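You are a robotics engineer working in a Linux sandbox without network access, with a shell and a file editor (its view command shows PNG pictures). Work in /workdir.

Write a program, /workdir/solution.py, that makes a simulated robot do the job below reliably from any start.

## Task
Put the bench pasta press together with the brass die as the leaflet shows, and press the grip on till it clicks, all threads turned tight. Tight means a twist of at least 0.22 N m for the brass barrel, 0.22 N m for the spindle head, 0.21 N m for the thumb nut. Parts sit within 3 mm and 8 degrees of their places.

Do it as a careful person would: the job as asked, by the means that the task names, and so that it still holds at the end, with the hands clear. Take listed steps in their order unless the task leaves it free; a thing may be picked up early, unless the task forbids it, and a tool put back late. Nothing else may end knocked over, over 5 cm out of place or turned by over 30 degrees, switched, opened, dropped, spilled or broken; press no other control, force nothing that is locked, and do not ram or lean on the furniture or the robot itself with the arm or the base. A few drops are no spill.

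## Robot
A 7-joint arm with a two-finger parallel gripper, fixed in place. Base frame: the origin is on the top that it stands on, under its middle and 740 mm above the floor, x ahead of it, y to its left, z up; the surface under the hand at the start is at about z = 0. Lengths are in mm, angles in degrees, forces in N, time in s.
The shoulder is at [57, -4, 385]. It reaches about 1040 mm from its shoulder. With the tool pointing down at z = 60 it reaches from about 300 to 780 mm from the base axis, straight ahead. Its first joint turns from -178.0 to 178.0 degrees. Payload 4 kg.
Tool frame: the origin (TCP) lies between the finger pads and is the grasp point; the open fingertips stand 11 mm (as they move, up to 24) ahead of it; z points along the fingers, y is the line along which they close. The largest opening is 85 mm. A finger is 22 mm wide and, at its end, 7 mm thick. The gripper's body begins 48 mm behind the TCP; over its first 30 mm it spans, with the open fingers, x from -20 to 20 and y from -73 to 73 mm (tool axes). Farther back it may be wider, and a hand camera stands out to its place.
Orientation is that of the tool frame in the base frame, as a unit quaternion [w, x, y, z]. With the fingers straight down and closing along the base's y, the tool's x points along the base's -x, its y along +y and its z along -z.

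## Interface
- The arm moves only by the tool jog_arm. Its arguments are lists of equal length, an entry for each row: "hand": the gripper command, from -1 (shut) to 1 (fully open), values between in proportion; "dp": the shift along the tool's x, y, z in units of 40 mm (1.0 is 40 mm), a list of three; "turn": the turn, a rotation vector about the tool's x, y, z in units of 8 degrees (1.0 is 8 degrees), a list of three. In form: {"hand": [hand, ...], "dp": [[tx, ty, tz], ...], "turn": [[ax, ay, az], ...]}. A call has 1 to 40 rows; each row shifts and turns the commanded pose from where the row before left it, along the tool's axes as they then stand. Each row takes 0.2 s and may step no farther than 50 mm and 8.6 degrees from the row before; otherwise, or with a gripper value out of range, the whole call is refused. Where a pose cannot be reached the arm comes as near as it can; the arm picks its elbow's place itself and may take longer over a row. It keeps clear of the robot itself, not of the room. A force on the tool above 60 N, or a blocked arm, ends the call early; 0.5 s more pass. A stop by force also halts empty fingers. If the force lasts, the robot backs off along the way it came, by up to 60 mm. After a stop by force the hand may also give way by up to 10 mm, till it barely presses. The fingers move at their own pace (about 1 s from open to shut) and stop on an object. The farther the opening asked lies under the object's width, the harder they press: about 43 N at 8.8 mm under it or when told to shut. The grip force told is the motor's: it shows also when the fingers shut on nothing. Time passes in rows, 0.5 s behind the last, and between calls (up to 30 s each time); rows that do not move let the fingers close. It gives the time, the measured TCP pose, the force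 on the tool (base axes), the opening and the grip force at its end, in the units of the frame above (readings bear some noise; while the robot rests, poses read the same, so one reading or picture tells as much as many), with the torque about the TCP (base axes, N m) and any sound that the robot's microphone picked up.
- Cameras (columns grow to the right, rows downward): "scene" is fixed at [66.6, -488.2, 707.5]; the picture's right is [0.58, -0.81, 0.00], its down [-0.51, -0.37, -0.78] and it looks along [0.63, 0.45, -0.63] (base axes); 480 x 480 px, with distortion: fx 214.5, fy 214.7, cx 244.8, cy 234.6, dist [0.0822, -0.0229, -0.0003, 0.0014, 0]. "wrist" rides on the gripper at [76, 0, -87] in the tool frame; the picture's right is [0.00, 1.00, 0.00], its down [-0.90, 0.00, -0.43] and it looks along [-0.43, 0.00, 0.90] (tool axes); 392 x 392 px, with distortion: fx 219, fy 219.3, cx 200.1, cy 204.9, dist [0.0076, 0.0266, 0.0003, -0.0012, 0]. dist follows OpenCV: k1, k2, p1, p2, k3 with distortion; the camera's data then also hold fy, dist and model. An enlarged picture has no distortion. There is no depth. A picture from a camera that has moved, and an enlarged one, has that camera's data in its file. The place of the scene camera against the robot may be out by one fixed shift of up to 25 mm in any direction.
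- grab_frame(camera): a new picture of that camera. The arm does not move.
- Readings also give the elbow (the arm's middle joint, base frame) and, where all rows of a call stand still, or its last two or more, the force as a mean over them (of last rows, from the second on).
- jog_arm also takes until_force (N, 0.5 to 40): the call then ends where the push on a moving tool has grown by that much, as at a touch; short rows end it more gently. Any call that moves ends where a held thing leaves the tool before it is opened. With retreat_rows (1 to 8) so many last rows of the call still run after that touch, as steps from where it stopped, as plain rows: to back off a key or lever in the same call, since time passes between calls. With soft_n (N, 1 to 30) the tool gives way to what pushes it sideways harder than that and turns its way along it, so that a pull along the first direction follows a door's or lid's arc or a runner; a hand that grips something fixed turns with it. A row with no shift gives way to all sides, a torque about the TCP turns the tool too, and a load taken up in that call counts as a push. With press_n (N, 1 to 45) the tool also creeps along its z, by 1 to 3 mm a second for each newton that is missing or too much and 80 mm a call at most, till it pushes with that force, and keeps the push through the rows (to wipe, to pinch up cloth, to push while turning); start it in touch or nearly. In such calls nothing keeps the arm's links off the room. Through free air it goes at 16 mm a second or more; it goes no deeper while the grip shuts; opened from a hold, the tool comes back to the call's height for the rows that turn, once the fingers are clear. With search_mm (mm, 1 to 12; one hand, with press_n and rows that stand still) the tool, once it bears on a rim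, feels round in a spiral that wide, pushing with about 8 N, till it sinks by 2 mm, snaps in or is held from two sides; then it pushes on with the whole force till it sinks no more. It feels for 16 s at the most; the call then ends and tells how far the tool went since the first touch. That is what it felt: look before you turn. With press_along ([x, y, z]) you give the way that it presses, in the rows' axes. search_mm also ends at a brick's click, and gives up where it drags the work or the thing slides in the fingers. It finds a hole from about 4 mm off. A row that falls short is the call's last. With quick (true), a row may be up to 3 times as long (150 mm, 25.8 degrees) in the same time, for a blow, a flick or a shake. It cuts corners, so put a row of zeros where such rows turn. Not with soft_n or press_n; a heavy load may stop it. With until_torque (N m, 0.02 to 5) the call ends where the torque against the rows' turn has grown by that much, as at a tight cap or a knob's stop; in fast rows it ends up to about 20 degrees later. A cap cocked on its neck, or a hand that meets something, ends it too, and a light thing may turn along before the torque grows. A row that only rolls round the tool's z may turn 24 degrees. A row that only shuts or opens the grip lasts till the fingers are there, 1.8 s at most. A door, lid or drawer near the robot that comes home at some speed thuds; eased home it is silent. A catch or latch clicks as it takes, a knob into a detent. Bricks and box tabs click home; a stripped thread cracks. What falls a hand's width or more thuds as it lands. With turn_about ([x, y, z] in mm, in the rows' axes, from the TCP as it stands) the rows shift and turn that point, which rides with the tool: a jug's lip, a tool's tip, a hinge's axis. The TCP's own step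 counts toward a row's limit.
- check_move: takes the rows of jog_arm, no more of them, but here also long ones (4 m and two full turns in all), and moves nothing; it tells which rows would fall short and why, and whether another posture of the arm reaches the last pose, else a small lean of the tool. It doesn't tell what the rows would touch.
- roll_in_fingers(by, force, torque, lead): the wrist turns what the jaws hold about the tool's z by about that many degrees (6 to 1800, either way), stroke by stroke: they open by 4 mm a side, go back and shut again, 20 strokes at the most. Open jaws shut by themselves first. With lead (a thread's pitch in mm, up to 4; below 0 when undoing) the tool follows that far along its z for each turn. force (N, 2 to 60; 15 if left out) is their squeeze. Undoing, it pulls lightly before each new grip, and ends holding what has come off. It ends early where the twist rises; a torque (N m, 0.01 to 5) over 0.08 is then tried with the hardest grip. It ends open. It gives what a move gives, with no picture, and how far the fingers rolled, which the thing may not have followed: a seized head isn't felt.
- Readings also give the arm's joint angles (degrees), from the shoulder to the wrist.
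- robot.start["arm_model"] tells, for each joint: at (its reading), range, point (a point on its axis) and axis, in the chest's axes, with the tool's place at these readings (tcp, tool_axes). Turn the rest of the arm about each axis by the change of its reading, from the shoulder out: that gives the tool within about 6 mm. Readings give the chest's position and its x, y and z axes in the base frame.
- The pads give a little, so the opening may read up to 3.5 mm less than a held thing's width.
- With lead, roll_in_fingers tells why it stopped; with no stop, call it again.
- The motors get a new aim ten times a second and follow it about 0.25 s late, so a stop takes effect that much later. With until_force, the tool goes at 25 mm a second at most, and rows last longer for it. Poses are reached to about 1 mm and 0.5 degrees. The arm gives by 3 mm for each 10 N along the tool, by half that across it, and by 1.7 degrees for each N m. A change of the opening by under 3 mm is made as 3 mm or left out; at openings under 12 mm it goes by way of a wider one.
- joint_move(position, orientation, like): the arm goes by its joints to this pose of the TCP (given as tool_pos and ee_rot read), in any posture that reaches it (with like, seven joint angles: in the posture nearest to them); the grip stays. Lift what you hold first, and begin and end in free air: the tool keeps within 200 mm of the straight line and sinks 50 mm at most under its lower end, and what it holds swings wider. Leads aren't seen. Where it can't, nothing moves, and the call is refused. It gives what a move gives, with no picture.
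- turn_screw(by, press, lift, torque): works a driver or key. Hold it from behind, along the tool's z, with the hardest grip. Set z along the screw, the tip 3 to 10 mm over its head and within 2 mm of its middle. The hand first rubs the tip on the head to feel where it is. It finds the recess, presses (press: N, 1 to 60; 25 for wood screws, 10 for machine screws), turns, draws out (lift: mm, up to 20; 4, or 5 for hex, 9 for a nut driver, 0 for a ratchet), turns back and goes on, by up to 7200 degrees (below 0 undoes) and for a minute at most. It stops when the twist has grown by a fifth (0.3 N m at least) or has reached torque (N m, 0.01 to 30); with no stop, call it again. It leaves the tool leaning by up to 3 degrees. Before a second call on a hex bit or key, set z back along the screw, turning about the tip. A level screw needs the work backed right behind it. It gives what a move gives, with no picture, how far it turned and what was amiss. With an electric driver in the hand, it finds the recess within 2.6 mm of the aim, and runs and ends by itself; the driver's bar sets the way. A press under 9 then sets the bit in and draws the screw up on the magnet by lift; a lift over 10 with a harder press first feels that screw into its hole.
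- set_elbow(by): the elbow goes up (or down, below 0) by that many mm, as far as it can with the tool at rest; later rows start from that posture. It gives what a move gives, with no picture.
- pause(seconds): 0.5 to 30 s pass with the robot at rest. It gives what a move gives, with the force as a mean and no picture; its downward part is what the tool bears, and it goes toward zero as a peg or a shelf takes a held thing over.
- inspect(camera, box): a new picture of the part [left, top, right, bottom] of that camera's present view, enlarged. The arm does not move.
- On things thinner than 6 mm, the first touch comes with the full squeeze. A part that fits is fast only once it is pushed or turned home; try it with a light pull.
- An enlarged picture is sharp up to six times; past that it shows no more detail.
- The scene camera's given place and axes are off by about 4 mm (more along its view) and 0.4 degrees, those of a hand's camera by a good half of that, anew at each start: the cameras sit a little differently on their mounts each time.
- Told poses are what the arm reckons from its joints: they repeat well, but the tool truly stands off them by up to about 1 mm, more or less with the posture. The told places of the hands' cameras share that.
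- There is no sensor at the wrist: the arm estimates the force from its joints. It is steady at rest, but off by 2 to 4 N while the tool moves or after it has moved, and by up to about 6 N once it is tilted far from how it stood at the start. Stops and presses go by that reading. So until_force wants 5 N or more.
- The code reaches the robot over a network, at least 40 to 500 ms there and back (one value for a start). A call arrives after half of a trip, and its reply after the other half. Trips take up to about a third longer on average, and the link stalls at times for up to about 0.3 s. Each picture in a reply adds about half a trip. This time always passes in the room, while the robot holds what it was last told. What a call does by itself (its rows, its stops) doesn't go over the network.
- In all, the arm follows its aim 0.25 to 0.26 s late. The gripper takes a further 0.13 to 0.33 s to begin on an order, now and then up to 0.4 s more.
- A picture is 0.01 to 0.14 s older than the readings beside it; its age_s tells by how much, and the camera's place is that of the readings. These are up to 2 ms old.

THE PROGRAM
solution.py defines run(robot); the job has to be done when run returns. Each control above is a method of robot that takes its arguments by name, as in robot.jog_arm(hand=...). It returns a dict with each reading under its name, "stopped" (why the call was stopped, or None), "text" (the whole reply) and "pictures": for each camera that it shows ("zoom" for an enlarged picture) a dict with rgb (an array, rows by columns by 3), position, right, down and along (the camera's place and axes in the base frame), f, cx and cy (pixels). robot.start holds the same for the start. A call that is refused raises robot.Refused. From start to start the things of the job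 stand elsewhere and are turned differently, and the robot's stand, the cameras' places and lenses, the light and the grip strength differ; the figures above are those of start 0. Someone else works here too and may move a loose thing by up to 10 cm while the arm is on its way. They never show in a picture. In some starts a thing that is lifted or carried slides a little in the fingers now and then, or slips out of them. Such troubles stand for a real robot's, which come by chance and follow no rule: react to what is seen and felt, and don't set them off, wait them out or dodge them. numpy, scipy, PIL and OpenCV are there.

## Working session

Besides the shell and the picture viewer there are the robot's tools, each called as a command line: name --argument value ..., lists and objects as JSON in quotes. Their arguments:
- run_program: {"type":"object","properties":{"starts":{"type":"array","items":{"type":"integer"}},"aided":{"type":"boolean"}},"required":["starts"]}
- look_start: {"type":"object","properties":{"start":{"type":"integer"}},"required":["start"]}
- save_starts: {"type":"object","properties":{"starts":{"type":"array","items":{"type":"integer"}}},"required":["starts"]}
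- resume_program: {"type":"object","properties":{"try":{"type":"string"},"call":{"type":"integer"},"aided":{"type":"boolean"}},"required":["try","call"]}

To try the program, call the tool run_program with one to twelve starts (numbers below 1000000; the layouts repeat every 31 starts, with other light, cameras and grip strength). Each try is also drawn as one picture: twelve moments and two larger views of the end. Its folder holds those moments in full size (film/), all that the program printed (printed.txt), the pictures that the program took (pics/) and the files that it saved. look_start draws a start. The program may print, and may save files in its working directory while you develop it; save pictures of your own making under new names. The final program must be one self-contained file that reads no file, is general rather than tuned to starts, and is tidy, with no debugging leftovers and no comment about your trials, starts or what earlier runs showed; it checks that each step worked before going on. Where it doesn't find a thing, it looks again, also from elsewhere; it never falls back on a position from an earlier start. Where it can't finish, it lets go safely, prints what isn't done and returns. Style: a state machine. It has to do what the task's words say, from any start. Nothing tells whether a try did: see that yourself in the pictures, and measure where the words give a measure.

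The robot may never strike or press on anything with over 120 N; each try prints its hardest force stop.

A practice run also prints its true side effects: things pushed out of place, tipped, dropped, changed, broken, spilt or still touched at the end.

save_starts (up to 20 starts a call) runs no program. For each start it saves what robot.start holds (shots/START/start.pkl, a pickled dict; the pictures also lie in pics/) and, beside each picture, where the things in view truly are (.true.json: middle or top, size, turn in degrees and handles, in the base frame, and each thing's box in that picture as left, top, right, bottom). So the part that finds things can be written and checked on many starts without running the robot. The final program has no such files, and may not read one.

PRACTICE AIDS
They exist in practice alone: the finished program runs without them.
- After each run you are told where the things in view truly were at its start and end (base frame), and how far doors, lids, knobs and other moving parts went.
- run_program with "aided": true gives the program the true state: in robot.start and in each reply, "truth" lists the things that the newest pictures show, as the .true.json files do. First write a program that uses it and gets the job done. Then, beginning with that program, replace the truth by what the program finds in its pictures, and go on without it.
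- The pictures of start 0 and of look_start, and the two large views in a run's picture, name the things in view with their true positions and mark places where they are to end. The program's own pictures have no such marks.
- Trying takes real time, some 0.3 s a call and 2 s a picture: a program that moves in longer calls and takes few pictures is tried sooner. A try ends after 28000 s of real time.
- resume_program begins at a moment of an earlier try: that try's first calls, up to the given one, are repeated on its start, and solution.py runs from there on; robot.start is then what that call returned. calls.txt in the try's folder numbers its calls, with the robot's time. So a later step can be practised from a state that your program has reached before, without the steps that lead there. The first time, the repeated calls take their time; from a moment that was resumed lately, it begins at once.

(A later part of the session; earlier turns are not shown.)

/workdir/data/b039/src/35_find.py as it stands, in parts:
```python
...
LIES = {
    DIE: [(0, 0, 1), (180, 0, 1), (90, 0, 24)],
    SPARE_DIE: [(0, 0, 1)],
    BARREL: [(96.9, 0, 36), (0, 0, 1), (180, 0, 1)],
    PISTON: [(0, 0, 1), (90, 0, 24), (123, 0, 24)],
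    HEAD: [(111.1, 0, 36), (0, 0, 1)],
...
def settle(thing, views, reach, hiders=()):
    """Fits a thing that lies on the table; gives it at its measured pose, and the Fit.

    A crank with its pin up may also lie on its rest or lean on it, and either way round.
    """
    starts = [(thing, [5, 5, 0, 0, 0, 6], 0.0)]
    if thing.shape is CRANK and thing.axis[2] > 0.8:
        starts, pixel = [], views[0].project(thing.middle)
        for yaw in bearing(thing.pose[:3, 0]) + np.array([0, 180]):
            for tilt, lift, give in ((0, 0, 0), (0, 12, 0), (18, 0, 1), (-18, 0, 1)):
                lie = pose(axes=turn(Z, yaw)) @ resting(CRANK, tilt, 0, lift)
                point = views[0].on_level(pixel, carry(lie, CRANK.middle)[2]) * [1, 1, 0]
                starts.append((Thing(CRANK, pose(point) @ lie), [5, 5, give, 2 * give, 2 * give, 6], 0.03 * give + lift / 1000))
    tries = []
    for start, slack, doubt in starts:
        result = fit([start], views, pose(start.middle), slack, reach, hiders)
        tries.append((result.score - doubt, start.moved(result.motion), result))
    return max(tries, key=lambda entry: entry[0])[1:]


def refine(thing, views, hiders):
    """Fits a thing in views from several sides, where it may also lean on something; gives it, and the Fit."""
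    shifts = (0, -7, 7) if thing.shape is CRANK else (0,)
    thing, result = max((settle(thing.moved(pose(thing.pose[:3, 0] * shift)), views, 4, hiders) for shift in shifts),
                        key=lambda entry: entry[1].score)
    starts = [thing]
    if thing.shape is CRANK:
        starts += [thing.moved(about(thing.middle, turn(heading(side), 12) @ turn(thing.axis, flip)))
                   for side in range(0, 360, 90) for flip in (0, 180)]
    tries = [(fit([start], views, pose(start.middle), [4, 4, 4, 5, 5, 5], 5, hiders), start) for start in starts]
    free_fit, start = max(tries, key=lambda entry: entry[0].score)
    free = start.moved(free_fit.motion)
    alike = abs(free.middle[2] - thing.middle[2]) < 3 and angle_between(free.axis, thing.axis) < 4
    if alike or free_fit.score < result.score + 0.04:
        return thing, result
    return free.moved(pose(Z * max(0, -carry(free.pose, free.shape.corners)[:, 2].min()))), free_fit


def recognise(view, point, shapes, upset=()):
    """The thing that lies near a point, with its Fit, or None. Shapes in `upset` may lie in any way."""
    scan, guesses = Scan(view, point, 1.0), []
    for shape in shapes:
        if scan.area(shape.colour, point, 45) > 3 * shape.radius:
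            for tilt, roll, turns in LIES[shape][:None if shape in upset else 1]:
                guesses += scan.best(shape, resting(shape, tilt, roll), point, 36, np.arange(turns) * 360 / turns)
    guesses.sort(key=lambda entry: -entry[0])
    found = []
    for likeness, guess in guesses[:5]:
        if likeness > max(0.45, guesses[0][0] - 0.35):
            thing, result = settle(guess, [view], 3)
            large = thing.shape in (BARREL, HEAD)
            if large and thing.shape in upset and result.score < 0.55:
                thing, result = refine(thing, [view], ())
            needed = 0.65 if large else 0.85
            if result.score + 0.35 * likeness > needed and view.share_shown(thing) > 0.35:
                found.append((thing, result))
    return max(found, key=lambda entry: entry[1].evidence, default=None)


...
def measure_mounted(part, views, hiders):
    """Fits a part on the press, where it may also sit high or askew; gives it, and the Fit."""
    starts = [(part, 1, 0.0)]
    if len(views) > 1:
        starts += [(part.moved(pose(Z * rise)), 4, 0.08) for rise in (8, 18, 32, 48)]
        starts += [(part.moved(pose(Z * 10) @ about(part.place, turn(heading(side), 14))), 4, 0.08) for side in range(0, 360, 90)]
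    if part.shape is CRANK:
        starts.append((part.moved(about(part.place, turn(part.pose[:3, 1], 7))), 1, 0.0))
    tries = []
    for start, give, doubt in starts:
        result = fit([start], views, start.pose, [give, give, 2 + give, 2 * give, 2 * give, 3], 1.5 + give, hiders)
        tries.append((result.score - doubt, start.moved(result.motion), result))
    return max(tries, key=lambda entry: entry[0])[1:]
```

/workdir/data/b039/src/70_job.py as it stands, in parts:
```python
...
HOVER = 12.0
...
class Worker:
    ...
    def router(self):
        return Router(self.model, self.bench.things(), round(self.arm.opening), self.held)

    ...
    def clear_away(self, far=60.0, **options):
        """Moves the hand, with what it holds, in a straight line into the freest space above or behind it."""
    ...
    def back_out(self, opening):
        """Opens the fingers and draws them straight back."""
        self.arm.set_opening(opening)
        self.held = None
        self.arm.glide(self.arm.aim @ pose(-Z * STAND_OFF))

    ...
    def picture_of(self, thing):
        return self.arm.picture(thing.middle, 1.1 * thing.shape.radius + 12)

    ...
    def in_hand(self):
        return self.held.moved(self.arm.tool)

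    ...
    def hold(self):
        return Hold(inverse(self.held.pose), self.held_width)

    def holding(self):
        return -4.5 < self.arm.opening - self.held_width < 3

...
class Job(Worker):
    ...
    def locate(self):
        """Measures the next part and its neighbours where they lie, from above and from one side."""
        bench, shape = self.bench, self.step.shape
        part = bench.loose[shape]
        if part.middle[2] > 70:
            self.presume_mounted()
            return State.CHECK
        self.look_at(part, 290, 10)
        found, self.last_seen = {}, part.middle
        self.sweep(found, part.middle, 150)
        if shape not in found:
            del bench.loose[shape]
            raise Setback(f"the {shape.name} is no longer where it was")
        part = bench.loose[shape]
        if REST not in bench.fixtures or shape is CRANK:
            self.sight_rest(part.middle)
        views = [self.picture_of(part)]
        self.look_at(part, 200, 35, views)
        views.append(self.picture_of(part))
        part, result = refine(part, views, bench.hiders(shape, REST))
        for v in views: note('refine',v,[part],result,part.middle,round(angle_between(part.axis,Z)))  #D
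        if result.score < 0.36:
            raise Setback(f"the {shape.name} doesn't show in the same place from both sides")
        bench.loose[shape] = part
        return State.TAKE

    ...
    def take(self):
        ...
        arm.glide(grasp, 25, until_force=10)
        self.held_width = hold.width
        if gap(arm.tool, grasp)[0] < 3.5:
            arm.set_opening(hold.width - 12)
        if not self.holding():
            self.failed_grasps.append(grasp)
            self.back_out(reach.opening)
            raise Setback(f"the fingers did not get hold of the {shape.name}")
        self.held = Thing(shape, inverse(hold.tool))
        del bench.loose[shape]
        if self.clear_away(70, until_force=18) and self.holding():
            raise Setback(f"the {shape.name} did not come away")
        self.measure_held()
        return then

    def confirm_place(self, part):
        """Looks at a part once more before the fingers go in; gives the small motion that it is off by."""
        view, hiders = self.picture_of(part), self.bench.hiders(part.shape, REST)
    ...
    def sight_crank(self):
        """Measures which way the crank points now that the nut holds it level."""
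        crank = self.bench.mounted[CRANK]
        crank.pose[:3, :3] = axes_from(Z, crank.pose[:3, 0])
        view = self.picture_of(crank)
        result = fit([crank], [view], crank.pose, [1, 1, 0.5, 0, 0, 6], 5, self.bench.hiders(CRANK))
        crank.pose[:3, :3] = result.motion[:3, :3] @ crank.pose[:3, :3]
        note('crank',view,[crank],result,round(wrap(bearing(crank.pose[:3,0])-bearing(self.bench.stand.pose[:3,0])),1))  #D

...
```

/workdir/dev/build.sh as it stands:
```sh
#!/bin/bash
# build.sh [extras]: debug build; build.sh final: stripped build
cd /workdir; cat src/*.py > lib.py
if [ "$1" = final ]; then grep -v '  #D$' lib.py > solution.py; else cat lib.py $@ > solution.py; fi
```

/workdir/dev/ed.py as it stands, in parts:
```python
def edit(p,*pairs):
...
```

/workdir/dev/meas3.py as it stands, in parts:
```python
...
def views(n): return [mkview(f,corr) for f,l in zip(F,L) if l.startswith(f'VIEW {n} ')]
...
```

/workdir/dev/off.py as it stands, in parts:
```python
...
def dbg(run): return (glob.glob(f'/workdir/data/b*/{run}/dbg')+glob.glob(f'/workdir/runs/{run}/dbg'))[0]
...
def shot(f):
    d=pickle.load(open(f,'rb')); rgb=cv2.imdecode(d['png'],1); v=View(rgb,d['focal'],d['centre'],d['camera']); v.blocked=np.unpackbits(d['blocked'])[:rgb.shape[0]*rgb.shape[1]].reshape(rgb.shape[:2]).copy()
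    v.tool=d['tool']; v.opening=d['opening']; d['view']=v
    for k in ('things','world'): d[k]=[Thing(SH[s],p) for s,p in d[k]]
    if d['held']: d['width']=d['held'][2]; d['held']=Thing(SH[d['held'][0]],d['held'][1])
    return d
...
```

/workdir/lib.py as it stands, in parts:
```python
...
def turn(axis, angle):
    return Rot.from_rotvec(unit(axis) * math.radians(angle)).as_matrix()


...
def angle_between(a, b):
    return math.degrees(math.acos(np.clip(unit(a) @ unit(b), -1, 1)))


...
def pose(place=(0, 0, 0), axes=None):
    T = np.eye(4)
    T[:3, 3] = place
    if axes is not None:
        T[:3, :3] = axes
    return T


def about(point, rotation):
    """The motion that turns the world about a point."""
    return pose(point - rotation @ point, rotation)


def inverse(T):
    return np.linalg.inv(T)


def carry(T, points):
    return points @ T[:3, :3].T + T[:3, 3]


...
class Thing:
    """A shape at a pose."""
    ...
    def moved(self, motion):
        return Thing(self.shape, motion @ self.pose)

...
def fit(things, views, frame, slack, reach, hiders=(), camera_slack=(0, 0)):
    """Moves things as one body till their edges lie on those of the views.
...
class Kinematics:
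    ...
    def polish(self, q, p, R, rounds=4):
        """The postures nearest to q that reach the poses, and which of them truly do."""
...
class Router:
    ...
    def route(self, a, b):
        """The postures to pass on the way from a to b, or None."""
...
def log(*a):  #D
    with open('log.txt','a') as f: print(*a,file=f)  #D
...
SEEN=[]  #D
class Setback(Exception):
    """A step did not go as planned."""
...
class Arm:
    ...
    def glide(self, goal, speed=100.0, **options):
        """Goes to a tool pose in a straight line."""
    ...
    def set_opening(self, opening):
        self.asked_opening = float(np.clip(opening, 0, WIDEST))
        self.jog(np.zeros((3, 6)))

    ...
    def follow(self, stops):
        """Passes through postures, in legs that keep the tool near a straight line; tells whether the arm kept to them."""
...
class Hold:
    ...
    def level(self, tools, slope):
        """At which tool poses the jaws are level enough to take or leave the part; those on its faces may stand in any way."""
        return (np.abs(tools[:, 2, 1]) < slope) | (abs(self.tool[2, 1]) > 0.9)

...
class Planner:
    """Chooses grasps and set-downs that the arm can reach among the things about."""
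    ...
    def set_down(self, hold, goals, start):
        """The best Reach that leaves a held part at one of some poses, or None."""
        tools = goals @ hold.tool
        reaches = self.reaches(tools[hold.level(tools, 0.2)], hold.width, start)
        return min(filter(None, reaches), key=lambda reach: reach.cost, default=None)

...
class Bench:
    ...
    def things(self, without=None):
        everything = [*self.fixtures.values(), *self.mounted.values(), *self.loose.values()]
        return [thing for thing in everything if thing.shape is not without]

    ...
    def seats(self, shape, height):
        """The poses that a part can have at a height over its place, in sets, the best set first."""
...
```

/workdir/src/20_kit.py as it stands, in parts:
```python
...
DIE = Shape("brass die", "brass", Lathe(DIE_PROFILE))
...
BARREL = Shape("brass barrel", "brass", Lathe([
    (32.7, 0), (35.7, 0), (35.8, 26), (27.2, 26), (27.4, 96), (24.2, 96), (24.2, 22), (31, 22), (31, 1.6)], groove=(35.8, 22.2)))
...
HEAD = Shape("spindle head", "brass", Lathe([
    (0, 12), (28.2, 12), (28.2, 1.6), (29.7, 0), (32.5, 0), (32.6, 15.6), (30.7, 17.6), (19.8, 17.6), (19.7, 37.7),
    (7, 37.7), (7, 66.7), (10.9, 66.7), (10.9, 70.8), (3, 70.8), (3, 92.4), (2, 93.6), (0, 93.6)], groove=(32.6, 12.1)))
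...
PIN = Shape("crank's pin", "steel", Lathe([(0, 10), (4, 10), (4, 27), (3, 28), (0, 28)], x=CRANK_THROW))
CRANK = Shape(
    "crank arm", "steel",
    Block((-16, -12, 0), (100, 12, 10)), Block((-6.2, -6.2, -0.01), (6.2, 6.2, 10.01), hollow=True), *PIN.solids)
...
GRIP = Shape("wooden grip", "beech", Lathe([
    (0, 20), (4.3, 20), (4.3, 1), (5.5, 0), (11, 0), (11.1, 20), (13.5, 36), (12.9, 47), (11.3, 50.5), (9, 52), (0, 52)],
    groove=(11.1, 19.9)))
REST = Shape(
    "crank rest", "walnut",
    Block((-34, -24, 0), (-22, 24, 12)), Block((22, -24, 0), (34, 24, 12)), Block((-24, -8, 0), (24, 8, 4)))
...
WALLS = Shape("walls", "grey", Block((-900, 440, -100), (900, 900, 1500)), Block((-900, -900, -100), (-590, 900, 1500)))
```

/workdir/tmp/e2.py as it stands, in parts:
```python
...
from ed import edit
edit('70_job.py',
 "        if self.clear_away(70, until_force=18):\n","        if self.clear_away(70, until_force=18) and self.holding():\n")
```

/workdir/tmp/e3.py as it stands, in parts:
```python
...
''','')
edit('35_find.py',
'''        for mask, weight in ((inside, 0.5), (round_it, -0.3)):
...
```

```bash
cd /workdir; python - <<'E'
import sys; sys.path.insert(0,'dev')
from ed import edit
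edit('35_find.py',
'''(180, 0, 1), (90, 0, 24)],
    SPARE''','''(180, 0, 1), (97, 0, 24)],
    SPARE''',
'''def refine(thing, views, hiders):
''','''def right_way_up(thing, views, hiders):
    """A thing as it is, or a crank turned over if its pin speaks for that; its plate looks the same from both faces."""
    def evidence(crank):
        pin = Thing(PIN, crank.pose)
        result = fit([pin], views, pose(pin.middle), [0.7, 0.7, 0.5, 0, 0, 0], 0.7, [crank, *hiders])
        return (result.score - 0.3) * result.length

    if thing.shape is not CRANK:
        return thing
    return max(thing, Thing(CRANK, thing.pose @ about(Z * 5, turn(X, 180))), key=evidence)


def refine(thing, views, hiders):
''',
'''    if alike or free_fit.score < result.score + 0.04:
        return thing, result
    return free.moved(pose(Z * max(0, -carry(free.pose, free.shape.corners)[:, 2].min()))), free_fit
''','''    if not alike and free_fit.score > result.score + 0.04:
        thing, result = free.moved(pose(Z * max(0, -carry(free.pose, free.shape.corners)[:, 2].min()))), free_fit
    return right_way_up(thing, views, hiders), result
''',
'''            large = thing.shape in (BARREL, HEAD)
            if large and thing.shape in upset and result.score < 0.55:
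                thing, result = refine(thing, [view], ())
            needed = 0.65 if large else 0.85
''','''            if thing.shape in upset and result.score < 0.55:
                thing, result = refine(thing, [view], ())
            needed = 0.65 if thing.shape in (BARREL, HEAD) else 0.85
''',
'''        tries.append((result.score - doubt, start.moved(result.motion), result))
    return max(tries, key=lambda entry: entry[0])[1:]

''' if False else '''        result = fit([start], views, start.pose, [give, give, 2 + give, 2 * give, 2 * give, 3], 1.5 + give, hiders)
        tries.append((result.score - doubt, start.moved(result.motion), result))
    return max(tries, key=lambda entry: entry[0])[1:]
''','''        result = fit([start], views, start.pose, [give, give, 2 + give, 2 * give, 2 * give, 3], 1.5 + give, hiders)
        tries.append((result.score - doubt, start.moved(result.motion), result))
    _, seen, result = max(tries, key=lambda entry: entry[0])
    return right_way_up(seen, views, hiders), result
''')
edit('70_job.py',
'''            views.append(self.picture_of(part))
            seen, result = measure_mounted(''','''            if shape is GRIP:
                self.sight_crank()
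                part.pose[:2, 3] = bench.seats(GRIP, 0)[0][0][:2, 3]
            views.append(self.picture_of(part))
            seen, result = measure_mounted(''',
'''        """Measures which way the crank points now that the nut holds it level."""
''','''        """Measures which way the crank points; the nut holds it level, but it has some play on its square."""
''',
'''        self.held = Thing(shape, inverse(hold.tool))
        del bench.loose[shape]
        if self.clear_away(70, until_force=18) and self.holding():
            raise Setback(f"the {shape.name} did not come away")
''','''        self.held = Thing(shape, inverse(hold.tool))
        del bench.loose[shape]
        if self.clear_away(70, until_force=18) and self.holding():
            arm.glide(grasp, 25, until_force=10)
            self.failed_grasps.append(grasp)
            self.back_out(reach.opening)
            bench.loose[shape] = part
            raise Setback(f"the {shape.name} did not come away")
''')
E
cat > dev/t_drop.py <<'E'


import zlib
DROPS = 2
class Clumsy(Job):
    def __init__(self, robot):
        super().__init__(robot)
        self.dropped = Counter(); self.rng = np.random.default_rng(zlib.crc32(robot.start['pictures']['wrist']['rgb'].tobytes()))
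    def truth(self, shape):
        t = getattr(SEEN[-1], 'truth', {}).get(shape.name)
        return t and (t['centre'], 'tilt', t['tilt'])
    def take(self):
        p = self.bench.loose[self.step.shape]
        log('TRUE', p.shape.name, self.truth(p.shape), 'est', p.middle, round(angle_between(p.axis, Z)))
        return super().take()
    def mount(self):
        shape = self.held.shape
        if self.dropped[shape] >= DROPS: return super().mount()
        self.dropped[shape] += 1
        step = self.step; rise = step.entry + HOVER - step.rest
        planner = Planner(self.model, self.bench.things())
        reach = next((r for goals in self.bench.seats(shape, step.rest) if (r := planner.set_down(self.hold, goals, self.arm.joints))), None)
        if reach:
            tool = pose(Z * rise) @ reach.tool
            q, good = self.model.polish(reach.posture[None], tool[None, :3, 3], tool[None, :3, :3], 6)
            stops = self.router().route(self.arm.joints, q[0])
            if stops:
                path = [self.arm.joints, *stops]; s = self.rng.uniform(0, len(stops)); k = int(s)
                self.arm.follow(list(stops[:k]) + [path[k] + (s - k) * (path[k + 1] - path[k])])
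        log('DROP', shape.name, self.in_hand.middle, round(angle_between(self.in_hand.axis, Z)))
        self.arm.set_opening(self.held_width + 14)
        self.setbacks[len(self.secured)] = 0
        raise Setback('DROP')
def run(robot):
    global print
    say = print; print = lambda *a: say(*a) if isinstance(a[0], str) else None
    Clumsy(robot).run()
E
dev/build.sh final; python dev/lint.py; dev/build.sh; cat > tmp/t.py <<'E'
import sys; sys.path.insert(0,'dev')
from off import *
for n in ('091','092','098','099'):
    d=shot(dbg('039_start160')+f'/{n}_spot.pkl'); v=d['view']; p=d['things'][0].place
    t0=time.time(); r=recognise(v,p,list(LIES),{DIE}); print(n,r and (r[0].shape.name,r[0].middle,round(angle_between(r[0].axis,Z)),round(r[1].score,2)),round(time.time()-t0,1))
for ns in ((365,367),(399,401)):
    ds=[shot(dbg('039_start164')+f'/{n}_refine.pkl') for n in ns]; hid=[t for t in ds[0]['world'] if t.shape not in (CRANK,WALLS,REST)]
    t0=time.time(); t,r=refine(ds[0]['things'][0],[d['view'] for d in ds],hid); print(t.middle,round(angle_between(t.axis,Z)),round(r.score,2),carry(t.pose,CRANK.corners)[:,2].min(),round(time.time()-t0,1))
d=shot(dbg('039_start164')+'/423_check.pkl'); c=[t for t in d['world'] if t.shape is CRANK][0]
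t,r=measure_mounted(c,[d['view']],[t for t in d['world'] if t.shape not in (CRANK,WALLS)]); print(t.middle,round(angle_between(t.axis,Z)),r.score)
E
python tmp/t.py
```

```text
blank runs [] prints ['print("The press is together: its threads are tight and ', 'print(f"Not done: {\', \'.join(missing)}; {trouble}.")']
091 ('brass die', array([404.9,  19. ,  27.3]), 97, 0.72) 0.8
092 ('brass die', array([404.9,  19. ,  27.3]), 97, 0.73) 0.8
098 ('brass die', array([404.3,  19.3,  27.3]), 97, 0.63) 0.8
099 ('brass die', array([404.2,  19.3,  27.3]), 97, 0.62) 0.5
[647.1 314.   21.4] 13 0.9 -0.9782218333828778 3.1
[637.1 318.4   7.3] 167 0.67 -1.446201483827453 2.2
[420.9 273.3 234.4] 172 0.8008880312366838
```

```bash
cd /workdir; dev/build.sh dev/t_drop.py; python -c "import ast;ast.parse(open('solution.py').read())"
```

```text
(no output)
```

run_program --starts '[0,1,4,7,11,12,14,17,20,21,28,30]' --aided true

```text
start 0: the program crashed; ended at 0 s after 0 calls; force stops 0; side effects: none; picture: runs/040_start0/film.png
truly, at the start (base frame, mm): brass die middle [373.0, -124.0, 9.0], turned -12.0 degrees; piston middle [317.0, 188.0, 21.0], turned -28.0 degrees; crank arm middle [700.0, -289.0, 14.0], turned 49.0 degrees; brass barrel middle [257.0, 31.0, 33.0], turned 158.0 degrees; spindle head middle [777.0, -35.0, 19.0], turned 13.0 degrees; thumb nut middle [520.0, -112.0, 10.0], turned 83.0 degrees; wooden grip middle [663.0, -211.0, 13.0], turned 138.0 degrees; leaflet middle [531.0, 257.0, 133.0], turned -29.0 degrees; crank rest middle [500.0, -196.0, 6.0], turned -45.0 degrees
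truly, at the end (base frame, mm): brass die middle [373.0, -124.0, 9.0], turned -12.0 degrees; piston middle [317.0, 188.0, 21.0], turned -28.0 degrees; crank arm middle [700.0, -289.0, 14.0], turned 49.0 degrees; brass barrel middle [257.0, 31.0, 33.0], turned 158.0 degrees; spindle head middle [777.0, -35.0, 19.0], turned 13.0 degrees; thumb nut middle [520.0, -112.0, 10.0], turned 83.0 degrees; wooden grip middle [663.0, -211.0, 13.0], turned 138.0 degrees; leaflet middle [531.0, 257.0, 133.0], turned -29.0 degrees; crank rest middle [500.0, -196.0, 6.0], turned -45.0 degrees
Traceback (most recent call last):
  File "solution.py", line 2312, in run
    Clumsy(robot).run()
    ~~~~~~~~~~~~~~~~~^^
  File "solution.py", line 1882, in run
    log('=====',state.name,len(self.bench.mounted),'t',self.arm.reading['t'],'call',COUNT[0]); checkpoint(self,state)  #D
    ~~~^^^^^^^^^^^^^^^^^^^^^^^^^^^^^^^^^^^^^^^^^^^^^^^^^^^^^^^^^^^^^^^^^^^^^^^^^^^^^^^^^^^^^^
  File "solution.py", line 1037, in log
    with open('log.txt','a') as f: print(*a,file=f)  #D
                                   ~~~~~^^^^^^^^^^^
TypeError: run.<locals>.<lambda>() got an unexpected keyword argument 'file'

start 1: the program crashed; ended at 0 s after 0 calls; force stops 0; side effects: none; picture: runs/040_start1/film.png
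truly, at the start (base frame, mm): brass die middle [282.0, 270.0, 9.0], turned -134.0 degrees; piston middle [148.0, 403.0, 21.0], turned -80.0 degrees; crank arm middle [541.0, 183.0, 14.0], turned -12.0 degrees; brass barrel middle [354.0, 92.0, 33.0], turned -157.0 degrees; spindle head middle [495.0, 321.0, 19.0], turned 27.0 degrees; thumb nut middle [641.0, 144.0, 10.0], turned -93.0 degrees; wooden grip middle [750.0, 199.0, 13.0], turned 145.0 degrees; leaflet middle [370.0, 574.0, 133.0], turned -4.0 degrees; blue die middle [120.0, 210.0, 9.0], turned 0.0 degrees
truly, at the end (base frame, mm): brass die middle [282.0, 270.0, 9.0], turned -134.0 degrees; piston middle [148.0, 403.0, 21.0], turned -80.0 degrees; crank arm middle [541.0, 183.0, 14.0], turned -12.0 degrees; brass barrel middle [354.0, 92.0, 33.0], turned -157.0 degrees; spindle head middle [495.0, 321.0, 19.0], turned 27.0 degrees; thumb nut middle [641.0, 144.0, 10.0], turned -93.0 degrees; wooden grip middle [750.0, 199.0, 13.0], turned 145.0 degrees; leaflet middle [370.0, 574.0, 133.0], turned -4.0 degrees; blue die middle [120.0, 210.0, 9.0], turned 0.0 degrees
Traceback (most recent call last):
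  File "solution.py", line 2312, in run
    Clumsy(robot).run()
    ~~~~~~~~~~~~~~~~~^^
  File "solution.py", line 1882, in run
    log('=====',state.name,len(self.bench.mounted),'t',self.arm.reading['t'],'call',COUNT[0]); checkpoint(self,state)  #D
    ~~~^^^^^^^^^^^^^^^^^^^^^^^^^^^^^^^^^^^^^^^^^^^^^^^^^^^^^^^^^^^^^^^^^^^^^^^^^^^^^^^^^^^^^^
  File "solution.py", line 1037, in log
    with open('log.txt','a') as f: print(*a,file=f)  #D
                                   ~~~~~^^^^^^^^^^^
TypeError: run.<locals>.<lambda>() got an unexpected keyword argument 'file'

start 4: the program crashed; ended at 0 s after 0 calls; force stops 0; side effects: none; picture: runs/040_start4/film.png
truly, at the start (base frame, mm): brass die middle [471.0, -283.0, 9.0], turned -79.0 degrees; piston middle [319.0, 273.0, 21.0], turned 58.0 degrees; crank arm middle [574.0, 52.0, 14.0], turned 140.0 degrees; brass barrel middle [253.0, 171.0, 33.0], turned 142.0 degrees; spindle head middle [633.0, -144.0, 19.0], turned -44.0 degrees; thumb nut middle [375.0, -47.0, 10.0], turned 77.0 degrees; wooden grip middle [684.0, -227.0, 13.0], turned -139.0 degrees; leaflet middle [669.0, 191.0, 133.0], turned -42.0 degrees; crank rest middle [571.0, -266.0, 6.0], turned -45.0 degrees; blue die middle [233.0, 64.0, 9.0], turned -45.0 degrees
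truly, at the end (base frame, mm): brass die middle [471.0, -283.0, 9.0], turned -79.0 degrees; piston middle [319.0, 273.0, 21.0], turned 58.0 degrees; crank arm middle [574.0, 52.0, 14.0], turned 140.0 degrees; brass barrel middle [253.0, 171.0, 33.0], turned 142.0 degrees; spindle head middle [633.0, -144.0, 19.0], turned -44.0 degrees; thumb nut middle [375.0, -47.0, 10.0], turned 77.0 degrees; wooden grip middle [684.0, -227.0, 13.0], turned -139.0 degrees; leaflet middle [669.0, 191.0, 133.0], turned -42.0 degrees; crank rest middle [571.0, -266.0, 6.0], turned -45.0 degrees; blue die middle [233.0, 64.0, 9.0], turned -45.0 degrees
Traceback (most recent call last):
  File "solution.py", line 2312, in run
    Clumsy(robot).run()
    ~~~~~~~~~~~~~~~~~^^
  File "solution.py", line 1882, in run
    log('=====',state.name,len(self.bench.mounted),'t',self.arm.reading['t'],'call',COUNT[0]); checkpoint(self,state)  #D
    ~~~^^^^^^^^^^^^^^^^^^^^^^^^^^^^^^^^^^^^^^^^^^^^^^^^^^^^^^^^^^^^^^^^^^^^^^^^^^^^^^^^^^^^^^
  File "solution.py", line 1037, in log
    with open('log.txt','a') as f: print(*a,file=f)  #D
                                   ~~~~~^^^^^^^^^^^
TypeError: run.<locals>.<lambda>() got an unexpected keyword argument 'file'

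start 7: the program crashed; ended at 0 s after 0 calls; force stops 0; side effects: none; picture: runs/040_start7/film.png
truly, at the start (base frame, mm): brass die middle [748.0, 319.0, 9.0], turned -180.0 degrees; piston middle [638.0, 104.0, 21.0], turned -51.0 degrees; crank arm middle [458.0, -37.0, 14.0], turned -72.0 degrees; brass barrel middle [710.0, 197.0, 33.0], turned 36.0 degrees; spindle head middle [483.0, 244.0, 19.0], turned 113.0 degrees; thumb nut middle [234.0, 105.0, 10.0], turned 26.0 degrees; wooden grip middle [402.0, -166.0, 13.0], turned -151.0 degrees; blue die middle [629.0, 332.0, 9.0], turned -135.0 degrees
truly, at the end (base frame, mm): brass die middle [748.0, 319.0, 9.0], turned -180.0 degrees; piston middle [638.0, 104.0, 21.0], turned -51.0 degrees; crank arm middle [458.0, -37.0, 14.0], turned -72.0 degrees; brass barrel middle [710.0, 197.0, 33.0], turned 36.0 degrees; spindle head middle [483.0, 244.0, 19.0], turned 113.0 degrees; thumb nut middle [234.0, 105.0, 10.0], turned 26.0 degrees; wooden grip middle [402.0, -166.0, 13.0], turned -151.0 degrees; blue die middle [629.0, 332.0, 9.0], turned -135.0 degrees
Traceback (most recent call last):
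  File "solution.py", line 2312, in run
    Clumsy(robot).run()
    ~~~~~~~~~~~~~~~~~^^
  File "solution.py", line 1882, in run
    log('=====',state.name,len(self.bench.mounted),'t',self.arm.reading['t'],'call',COUNT[0]); checkpoint(self,state)  #D
    ~~~^^^^^^^^^^^^^^^^^^^^^^^^^^^^^^^^^^^^^^^^^^^^^^^^^^^^^^^^^^^^^^^^^^^^^^^^^^^^^^^^^^^^^^
  File "solution.py", line 1037, in log
    with open('log.txt','a') as f: print(*a,file=f)  #D
                                   ~~~~~^^^^^^^^^^^
TypeError: run.<locals>.<lambda>() got an unexpected keyword argument 'file'

start 11: the program crashed; ended at 0 s after 0 calls; force stops 0; side effects: none; picture: runs/040_start11/film.png
truly, at the start (base frame, mm): brass die middle [296.0, -185.0, 9.0], turned 104.0 degrees; piston middle [386.0, -187.0, 21.0], turned 160.0 degrees; crank arm middle [70.0, -409.0, 14.0], turned -26.0 degrees; brass barrel middle [280.0, -79.0, 33.0], turned -10.0 degrees; spindle head middle [136.0, -284.0, 19.0], turned -70.0 degrees; thumb nut middle [219.0, -425.0, 10.0], turned 127.0 degrees; wooden grip middle [318.0, -540.0, 13.0], turned -98.0 degrees; leaflet middle [550.0, -341.0, 133.0], turned -89.0 degrees
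truly, at the end (base frame, mm): brass die middle [296.0, -185.0, 9.0], turned 104.0 degrees; piston middle [386.0, -187.0, 21.0], turned 160.0 degrees; crank arm middle [70.0, -409.0, 14.0], turned -26.0 degrees; brass barrel middle [280.0, -79.0, 33.0], turned -10.0 degrees; spindle head middle [136.0, -284.0, 19.0], turned -70.0 degrees; thumb nut middle [219.0, -425.0, 10.0], turned 127.0 degrees; wooden grip middle [318.0, -540.0, 13.0], turned -98.0 degrees; leaflet middle [550.0, -341.0, 133.0], turned -89.0 degrees
Traceback (most recent call last):
  File "solution.py", line 2312, in run
    Clumsy(robot).run()
    ~~~~~~~~~~~~~~~~~^^
  File "solution.py", line 1882, in run
    log('=====',state.name,len(self.bench.mounted),'t',self.arm.reading['t'],'call',COUNT[0]); checkpoint(self,state)  #D
    ~~~^^^^^^^^^^^^^^^^^^^^^^^^^^^^^^^^^^^^^^^^^^^^^^^^^^^^^^^^^^^^^^^^^^^^^^^^^^^^^^^^^^^^^^
  File "solution.py", line 1037, in log
    with open('log.txt','a') as f: print(*a,file=f)  #D
                                   ~~~~~^^^^^^^^^^^
TypeError: run.<locals>.<lambda>() got an unexpected keyword argument 'file'

start 12: the program crashed; ended at 0 s after 0 calls; force stops 0; side effects: none; picture: runs/040_start12/film.png
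truly, at the start (base frame, mm): brass die middle [608.0, 339.0, 9.0], turned -7.0 degrees; piston middle [789.0, 383.0, 21.0], turned 60.0 degrees; crank arm middle [394.0, -158.0, 14.0], turned -57.0 degrees; brass barrel middle [700.0, 259.0, 33.0], turned 57.0 degrees; spindle head middle [453.0, -20.0, 19.0], turned 75.0 degrees; thumb nut middle [607.0, 201.0, 10.0], turned -77.0 degrees; wooden grip middle [421.0, 269.0, 13.0], turned 75.0 degrees; crank rest middle [370.0, 66.0, 6.0], turned -135.0 degrees
truly, at the end (base frame, mm): brass die middle [608.0, 339.0, 9.0], turned -7.0 degrees; piston middle [789.0, 383.0, 21.0], turned 60.0 degrees; crank arm middle [394.0, -158.0, 14.0], turned -57.0 degrees; brass barrel middle [700.0, 259.0, 33.0], turned 57.0 degrees; spindle head middle [453.0, -20.0, 19.0], turned 75.0 degrees; thumb nut middle [607.0, 201.0, 10.0], turned -77.0 degrees; wooden grip middle [421.0, 269.0, 13.0], turned 75.0 degrees; crank rest middle [370.0, 66.0, 6.0], turned -135.0 degrees
Traceback (most recent call last):
  File "solution.py", line 2312, in run
    Clumsy(robot).run()
    ~~~~~~~~~~~~~~~~~^^
  File "solution.py", line 1882, in run
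    log('=====',state.name,len(self.bench.mounted),'t',self.arm.reading['t'],'call',COUNT[0]); checkpoint(self,state)  #D
    ~~~^^^^^^^^^^^^^^^^^^^^^^^^^^^^^^^^^^^^^^^^^^^^^^^^^^^^^^^^^^^^^^^^^^^^^^^^^^^^^^^^^^^^^^
  File "solution.py", line 1037, in log
    with open('log.txt','a') as f: print(*a,file=f)  #D
                                   ~~~~~^^^^^^^^^^^
TypeError: run.<locals>.<lambda>() got an unexpected keyword argument 'file'

start 14: the program crashed; ended at 0 s after 0 calls; force stops 0; side effects: none; picture: runs/040_start14/film.png
truly, at the start (base frame, mm): brass die middle [93.0, 331.0, 9.0], turned -113.0 degrees; piston middle [-109.0, 458.0, 21.0], turned -127.0 degrees; crank arm middle [244.0, 435.0, 14.0], turned 47.0 degrees; brass barrel middle [-43.0, 366.0, 33.0], turned 167.0 degrees; spindle head middle [116.0, 490.0, 19.0], turned 86.0 degrees; thumb nut middle [336.0, 610.0, 10.0], turned 26.0 degrees; wooden grip middle [409.0, 719.0, 13.0], turned -171.0 degrees; leaflet middle [-103.0, 723.0, 133.0], turned 44.0 degrees; blue die middle [-64.0, 233.0, 9.0], turned 45.0 degrees
truly, at the end (base frame, mm): brass die middle [93.0, 331.0, 9.0], turned -113.0 degrees; piston middle [-109.0, 458.0, 21.0], turned -127.0 degrees; crank arm middle [244.0, 435.0, 14.0], turned 47.0 degrees; brass barrel middle [-43.0, 366.0, 33.0], turned 167.0 degrees; spindle head middle [116.0, 490.0, 19.0], turned 86.0 degrees; thumb nut middle [336.0, 610.0, 10.0], turned 26.0 degrees; wooden grip middle [409.0, 719.0, 13.0], turned -171.0 degrees; leaflet middle [-103.0, 723.0, 133.0], turned 44.0 degrees; blue die middle [-64.0, 233.0, 9.0], turned 45.0 degrees
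Traceback (most recent call last):
  File "solution.py", line 2312, in run
    Clumsy(robot).run()
    ~~~~~~~~~~~~~~~~~^^
  File "solution.py", line 1882, in run
    log('=====',state.name,len(self.bench.mounted),'t',self.arm.reading['t'],'call',COUNT[0]); checkpoint(self,state)  #D
    ~~~^^^^^^^^^^^^^^^^^^^^^^^^^^^^^^^^^^^^^^^^^^^^^^^^^^^^^^^^^^^^^^^^^^^^^^^^^^^^^^^^^^^^^^
  File "solution.py", line 1037, in log
    with open('log.txt','a') as f: print(*a,file=f)  #D
                                   ~~~~~^^^^^^^^^^^
TypeError: run.<locals>.<lambda>() got an unexpected keyword argument 'file'

start 17: the program crashed; ended at 0 s after 0 calls; force stops 0; side effects: none; picture: runs/040_start17/film.png
truly, at the start (base frame, mm): brass die middle [312.0, 124.0, 9.0], turned 124.0 degrees; piston middle [343.0, -31.0, 21.0], turned -152.0 degrees; crank arm middle [496.0, -176.0, 14.0], turned -122.0 degrees; brass barrel middle [256.0, -75.0, 33.0], turned 125.0 degrees; spindle head middle [661.0, -274.0, 19.0], turned 37.0 degrees; thumb nut middle [543.0, -219.0, 10.0], turned 140.0 degrees; wooden grip middle [367.0, -358.0, 13.0], turned -63.0 degrees; crank rest middle [500.0, -337.0, 6.0], turned -45.0 degrees
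truly, at the end (base frame, mm): brass die middle [312.0, 124.0, 9.0], turned 124.0 degrees; piston middle [343.0, -31.0, 21.0], turned -152.0 degrees; crank arm middle [496.0, -176.0, 14.0], turned -122.0 degrees; brass barrel middle [256.0, -75.0, 33.0], turned 125.0 degrees; spindle head middle [661.0, -274.0, 19.0], turned 37.0 degrees; thumb nut middle [543.0, -219.0, 10.0], turned 140.0 degrees; wooden grip middle [367.0, -358.0, 13.0], turned -63.0 degrees; crank rest middle [500.0, -337.0, 6.0], turned -45.0 degrees
Traceback (most recent call last):
  File "solution.py", line 2312, in run
    Clumsy(robot).run()
    ~~~~~~~~~~~~~~~~~^^
  File "solution.py", line 1882, in run
    log('=====',state.name,len(self.bench.mounted),'t',self.arm.reading['t'],'call',COUNT[0]); checkpoint(self,state)  #D
    ~~~^^^^^^^^^^^^^^^^^^^^^^^^^^^^^^^^^^^^^^^^^^^^^^^^^^^^^^^^^^^^^^^^^^^^^^^^^^^^^^^^^^^^^^
  File "solution.py", line 1037, in log
    with open('log.txt','a') as f: print(*a,file=f)  #D
                                   ~~~~~^^^^^^^^^^^
TypeError: run.<locals>.<lambda>() got an unexpected keyword argument 'file'

start 20: the program crashed; ended at 0 s after 0 calls; force stops 0; side effects: none; picture: runs/040_start20/film.png
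truly, at the start (base frame, mm): brass die middle [385.0, -47.0, 9.0], turned -157.0 degrees; piston middle [320.0, 234.0, 21.0], turned 6.0 degrees; crank arm middle [528.0, 2.0, 14.0], turned 111.0 degrees; brass barrel middle [120.0, 293.0, 33.0], turned 145.0 degrees; spindle head middle [665.0, -75.0, 19.0], turned -105.0 degrees; thumb nut middle [534.0, -102.0, 10.0], turned -50.0 degrees; wooden grip middle [622.0, -315.0, 13.0], turned 17.0 degrees; leaflet middle [550.0, 225.0, 133.0], turned -45.0 degrees; crank rest middle [429.0, -196.0, 6.0], turned -45.0 degrees
truly, at the end (base frame, mm): brass die middle [385.0, -47.0, 9.0], turned -157.0 degrees; piston middle [320.0, 234.0, 21.0], turned 6.0 degrees; crank arm middle [528.0, 2.0, 14.0], turned 111.0 degrees; brass barrel middle [120.0, 293.0, 33.0], turned 145.0 degrees; spindle head middle [665.0, -75.0, 19.0], turned -105.0 degrees; thumb nut middle [534.0, -102.0, 10.0], turned -50.0 degrees; wooden grip middle [622.0, -315.0, 13.0], turned 17.0 degrees; leaflet middle [550.0, 225.0, 133.0], turned -45.0 degrees; crank rest middle [429.0, -196.0, 6.0], turned -45.0 degrees
Traceback (most recent call last):
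  File "solution.py", line 2312, in run
    Clumsy(robot).run()
    ~~~~~~~~~~~~~~~~~^^
  File "solution.py", line 1882, in run
    log('=====',state.name,len(self.bench.mounted),'t',self.arm.reading['t'],'call',COUNT[0]); checkpoint(self,state)  #D
    ~~~^^^^^^^^^^^^^^^^^^^^^^^^^^^^^^^^^^^^^^^^^^^^^^^^^^^^^^^^^^^^^^^^^^^^^^^^^^^^^^^^^^^^^^
  File "solution.py", line 1037, in log
    with open('log.txt','a') as f: print(*a,file=f)  #D
                                   ~~~~~^^^^^^^^^^^
TypeError: run.<locals>.<lambda>() got an unexpected keyword argument 'file'

start 21: the program crashed; ended at 0 s after 0 calls; force stops 0; side effects: none; picture: runs/040_start21/film.png
truly, at the start (base frame, mm): brass die middle [393.0, -65.0, 9.0], turned 158.0 degrees; piston middle [430.0, 101.0, 21.0], turned 45.0 degrees; crank arm middle [686.0, -413.0, 14.0], turned -149.0 degrees; brass barrel middle [224.0, -146.0, 33.0], turned -143.0 degrees; spindle head middle [565.0, -107.0, 19.0], turned 58.0 degrees; thumb nut middle [663.0, -312.0, 10.0], turned 43.0 degrees; wooden grip middle [459.0, -309.0, 13.0], turned 91.0 degrees; leaflet middle [551.0, 205.0, 133.0], turned -40.0 degrees; crank rest middle [571.0, -266.0, 6.0], turned -45.0 degrees
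truly, at the end (base frame, mm): brass die middle [393.0, -65.0, 9.0], turned 158.0 degrees; piston middle [430.0, 101.0, 21.0], turned 45.0 degrees; crank arm middle [686.0, -413.0, 14.0], turned -149.0 degrees; brass barrel middle [224.0, -146.0, 33.0], turned -143.0 degrees; spindle head middle [565.0, -107.0, 19.0], turned 58.0 degrees; thumb nut middle [663.0, -312.0, 10.0], turned 43.0 degrees; wooden grip middle [459.0, -309.0, 13.0], turned 91.0 degrees; leaflet middle [551.0, 205.0, 133.0], turned -40.0 degrees; crank rest middle [571.0, -266.0, 6.0], turned -45.0 degrees
Traceback (most recent call last):
  File "solution.py", line 2312, in run
    Clumsy(robot).run()
    ~~~~~~~~~~~~~~~~~^^
  File "solution.py", line 1882, in run
    log('=====',state.name,len(self.bench.mounted),'t',self.arm.reading['t'],'call',COUNT[0]); checkpoint(self,state)  #D
    ~~~^^^^^^^^^^^^^^^^^^^^^^^^^^^^^^^^^^^^^^^^^^^^^^^^^^^^^^^^^^^^^^^^^^^^^^^^^^^^^^^^^^^^^^
  File "solution.py", line 1037, in log
    with open('log.txt','a') as f: print(*a,file=f)  #D
                                   ~~~~~^^^^^^^^^^^
TypeError: run.<locals>.<lambda>() got an unexpected keyword argument 'file'

start 28: the program crashed; ended at 0 s after 0 calls; force stops 0; side effects: none; picture: runs/040_start28/film.png
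truly, at the start (base frame, mm): brass die middle [153.0, 304.0, 9.0], turned 19.0 degrees; piston middle [18.0, 345.0, 21.0], turned -2.0 degrees; crank arm middle [498.0, 311.0, 14.0], turned 171.0 degrees; brass barrel middle [329.0, 186.0, 33.0], turned -78.0 degrees; spindle head middle [647.0, 232.0, 19.0], turned -143.0 degrees; thumb nut middle [563.0, 251.0, 10.0], turned 7.0 degrees; wooden grip middle [438.0, 106.0, 13.0], turned 20.0 degrees; leaflet middle [302.0, 593.0, 133.0], turned 3.0 degrees
truly, at the end (base frame, mm): brass die middle [153.0, 304.0, 9.0], turned 19.0 degrees; piston middle [18.0, 345.0, 21.0], turned -2.0 degrees; crank arm middle [498.0, 311.0, 14.0], turned 171.0 degrees; brass barrel middle [329.0, 186.0, 33.0], turned -78.0 degrees; spindle head middle [647.0, 232.0, 19.0], turned -143.0 degrees; thumb nut middle [563.0, 251.0, 10.0], turned 7.0 degrees; wooden grip middle [438.0, 106.0, 13.0], turned 20.0 degrees; leaflet middle [302.0, 593.0, 133.0], turned 3.0 degrees
Traceback (most recent call last):
  File "solution.py", line 2312, in run
    Clumsy(robot).run()
    ~~~~~~~~~~~~~~~~~^^
  File "solution.py", line 1882, in run
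    log('=====',state.name,len(self.bench.mounted),'t',self.arm.reading['t'],'call',COUNT[0]); checkpoint(self,state)  #D
    ~~~^^^^^^^^^^^^^^^^^^^^^^^^^^^^^^^^^^^^^^^^^^^^^^^^^^^^^^^^^^^^^^^^^^^^^^^^^^^^^^^^^^^^^^
  File "solution.py", line 1037, in log
    with open('log.txt','a') as f: print(*a,file=f)  #D
                                   ~~~~~^^^^^^^^^^^
TypeError: run.<locals>.<lambda>() got an unexpected keyword argument 'file'

start 30: the program crashed; ended at 0 s after 0 calls; force stops 0; side effects: none; picture: runs/040_start30/film.png
truly, at the start (base frame, mm): brass die middle [663.0, 359.0, 9.0], turned -180.0 degrees; piston middle [733.0, 113.0, 21.0], turned -4.0 degrees; crank arm middle [368.0, 378.0, 14.0], turned 93.0 degrees; brass barrel middle [659.0, 224.0, 33.0], turned 121.0 degrees; spindle head middle [513.0, 285.0, 19.0], turned 79.0 degrees; thumb nut middle [179.0, 230.0, 10.0], turned 158.0 degrees; wooden grip middle [270.0, 437.0, 13.0], turned 166.0 degrees; crank rest middle [308.0, 285.0, 6.0], turned 180.0 degrees
truly, at the end (base frame, mm): brass die middle [663.0, 359.0, 9.0], turned -180.0 degrees; piston middle [733.0, 113.0, 21.0], turned -4.0 degrees; crank arm middle [368.0, 378.0, 14.0], turned 93.0 degrees; brass barrel middle [659.0, 224.0, 33.0], turned 121.0 degrees; spindle head middle [513.0, 285.0, 19.0], turned 79.0 degrees; thumb nut middle [179.0, 230.0, 10.0], turned 158.0 degrees; wooden grip middle [270.0, 437.0, 13.0], turned 166.0 degrees; crank rest middle [308.0, 285.0, 6.0], turned 180.0 degrees
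Traceback (most recent call last):
  File "solution.py", line 2312, in run
    Clumsy(robot).run()
    ~~~~~~~~~~~~~~~~~^^
  File "solution.py", line 1882, in run
    log('=====',state.name,len(self.bench.mounted),'t',self.arm.reading['t'],'call',COUNT[0]); checkpoint(self,state)  #D
    ~~~^^^^^^^^^^^^^^^^^^^^^^^^^^^^^^^^^^^^^^^^^^^^^^^^^^^^^^^^^^^^^^^^^^^^^^^^^^^^^^^^^^^^^^
  File "solution.py", line 1037, in log
    with open('log.txt','a') as f: print(*a,file=f)  #D
                                   ~~~~~^^^^^^^^^^^
TypeError: run.<locals>.<lambda>() got an unexpected keyword argument 'file'
```

```bash
cd /workdir; sed -i 's/print = lambda \*a: say(\*a) if isinstance(a\[0\], str) else None/print = lambda *a, **k: say(*a, **k) if k or isinstance(a[0], str) else None/; s/    say = print; print/    import builtins; say = builtins.print; print/' dev/t_drop.py; tail -4 dev/t_drop.py; dev/build.sh dev/t_drop.py; cat > dev/drops.py <<'E'
"""drops.py 'runs/041_*' : one line per drop"""
import sys,glob,re
for d in sorted(glob.glob(sys.argv[1]),key=lambda s:int(s.split('start')[-1])):
    print('==',d.split('/')[-1]); cur=None; out=[]
    for l in open(d+'/log.txt'):
        if l.startswith('>>'): continue
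        if l.startswith('====='): w=l.split(); t=float(w[4]); call=w[6]
        if l.startswith('DROP'):
            cur=[l.split()[2 if l.split()[1] in('brass','spindle','thumb','wooden') else 1][:5]+'@'+call]; out.append(cur)
        elif cur is not None:
            if l.startswith('TRUE'):
                m=re.search(r"\(\[(.*?)\], 'tilt', (\S+)\) est \[(.*?)\] (\d+)",l)
                if m:
                    a=[float(x) for x in m.group(1).split(',')]; b=[float(x) for x in m.group(3).split()]; e=sum((x-y)**2 for x,y in zip(a,b))**.5
                    bad=e>4 or abs(float(m.group(2))-int(m.group(4)))>6
                    cur.append(m.group(4)+(f'(TRUE {m.group(2)} err{e:.0f} @{call})' if bad else ''))
                else: cur.append(l.split()[-1]+'?')
            if l.startswith('=====') and w[1] in('PARK','NUDGE','GIVE_UP'): cur.append(w[1][0])
            if l.startswith('SETBACK') and 'DROP' not in l: cur.append('!'+' '.join(l.split()[-4:])+'@'+call)
            if l.startswith('depth') or l.startswith('===== FASTEN'): cur=None
    print('  '+' | '.join(' '.join(c) for c in out))
E
```

```text
def run(robot):
    global print
    import builtins; say = builtins.print; print = lambda *a, **k: say(*a, **k) if k or isinstance(a[0], str) else None
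    Clumsy(robot).run()
```

run_program --starts '[0]' --aided true

```text
start 0: the program ran to its end; ended at 1419 s after 622 calls; force stops 0; side effects: bp piston on the floor; picture: runs/041_start0/film.png
truly, at the start (base frame, mm): brass die middle [373.0, -124.0, 9.0], turned -12.0 degrees; piston middle [317.0, 188.0, 21.0], turned -28.0 degrees; crank arm middle [700.0, -289.0, 14.0], turned 49.0 degrees; brass barrel middle [257.0, 31.0, 33.0], turned 158.0 degrees; spindle head middle [777.0, -35.0, 19.0], turned 13.0 degrees; thumb nut middle [520.0, -112.0, 10.0], turned 83.0 degrees; wooden grip middle [663.0, -211.0, 13.0], turned 138.0 degrees; leaflet middle [531.0, 257.0, 133.0], turned -29.0 degrees; crank rest middle [500.0, -196.0, 6.0], turned -45.0 degrees
truly, at the end (base frame, mm): brass die middle [418.0, 7.0, 103.0], turned -30.0 degrees; crank arm middle [700.0, -289.0, 14.0], turned 49.0 degrees; brass barrel middle [417.0, 7.0, 138.0], turned 50.0 degrees; spindle head middle [777.0, -35.0, 19.0], turned 13.0 degrees; thumb nut middle [520.0, -112.0, 10.0], turned 83.0 degrees; wooden grip middle [663.0, -211.0, 13.0], turned 138.0 degrees; crank rest middle [500.0, -196.0, 6.0], turned -45.0 degrees; blue die middle [163.0, 134.0, 9.0], turned -45.0 degrees
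Not done: piston, spindle head, crank arm, thumb nut, wooden grip; the piston is not on the press.
```

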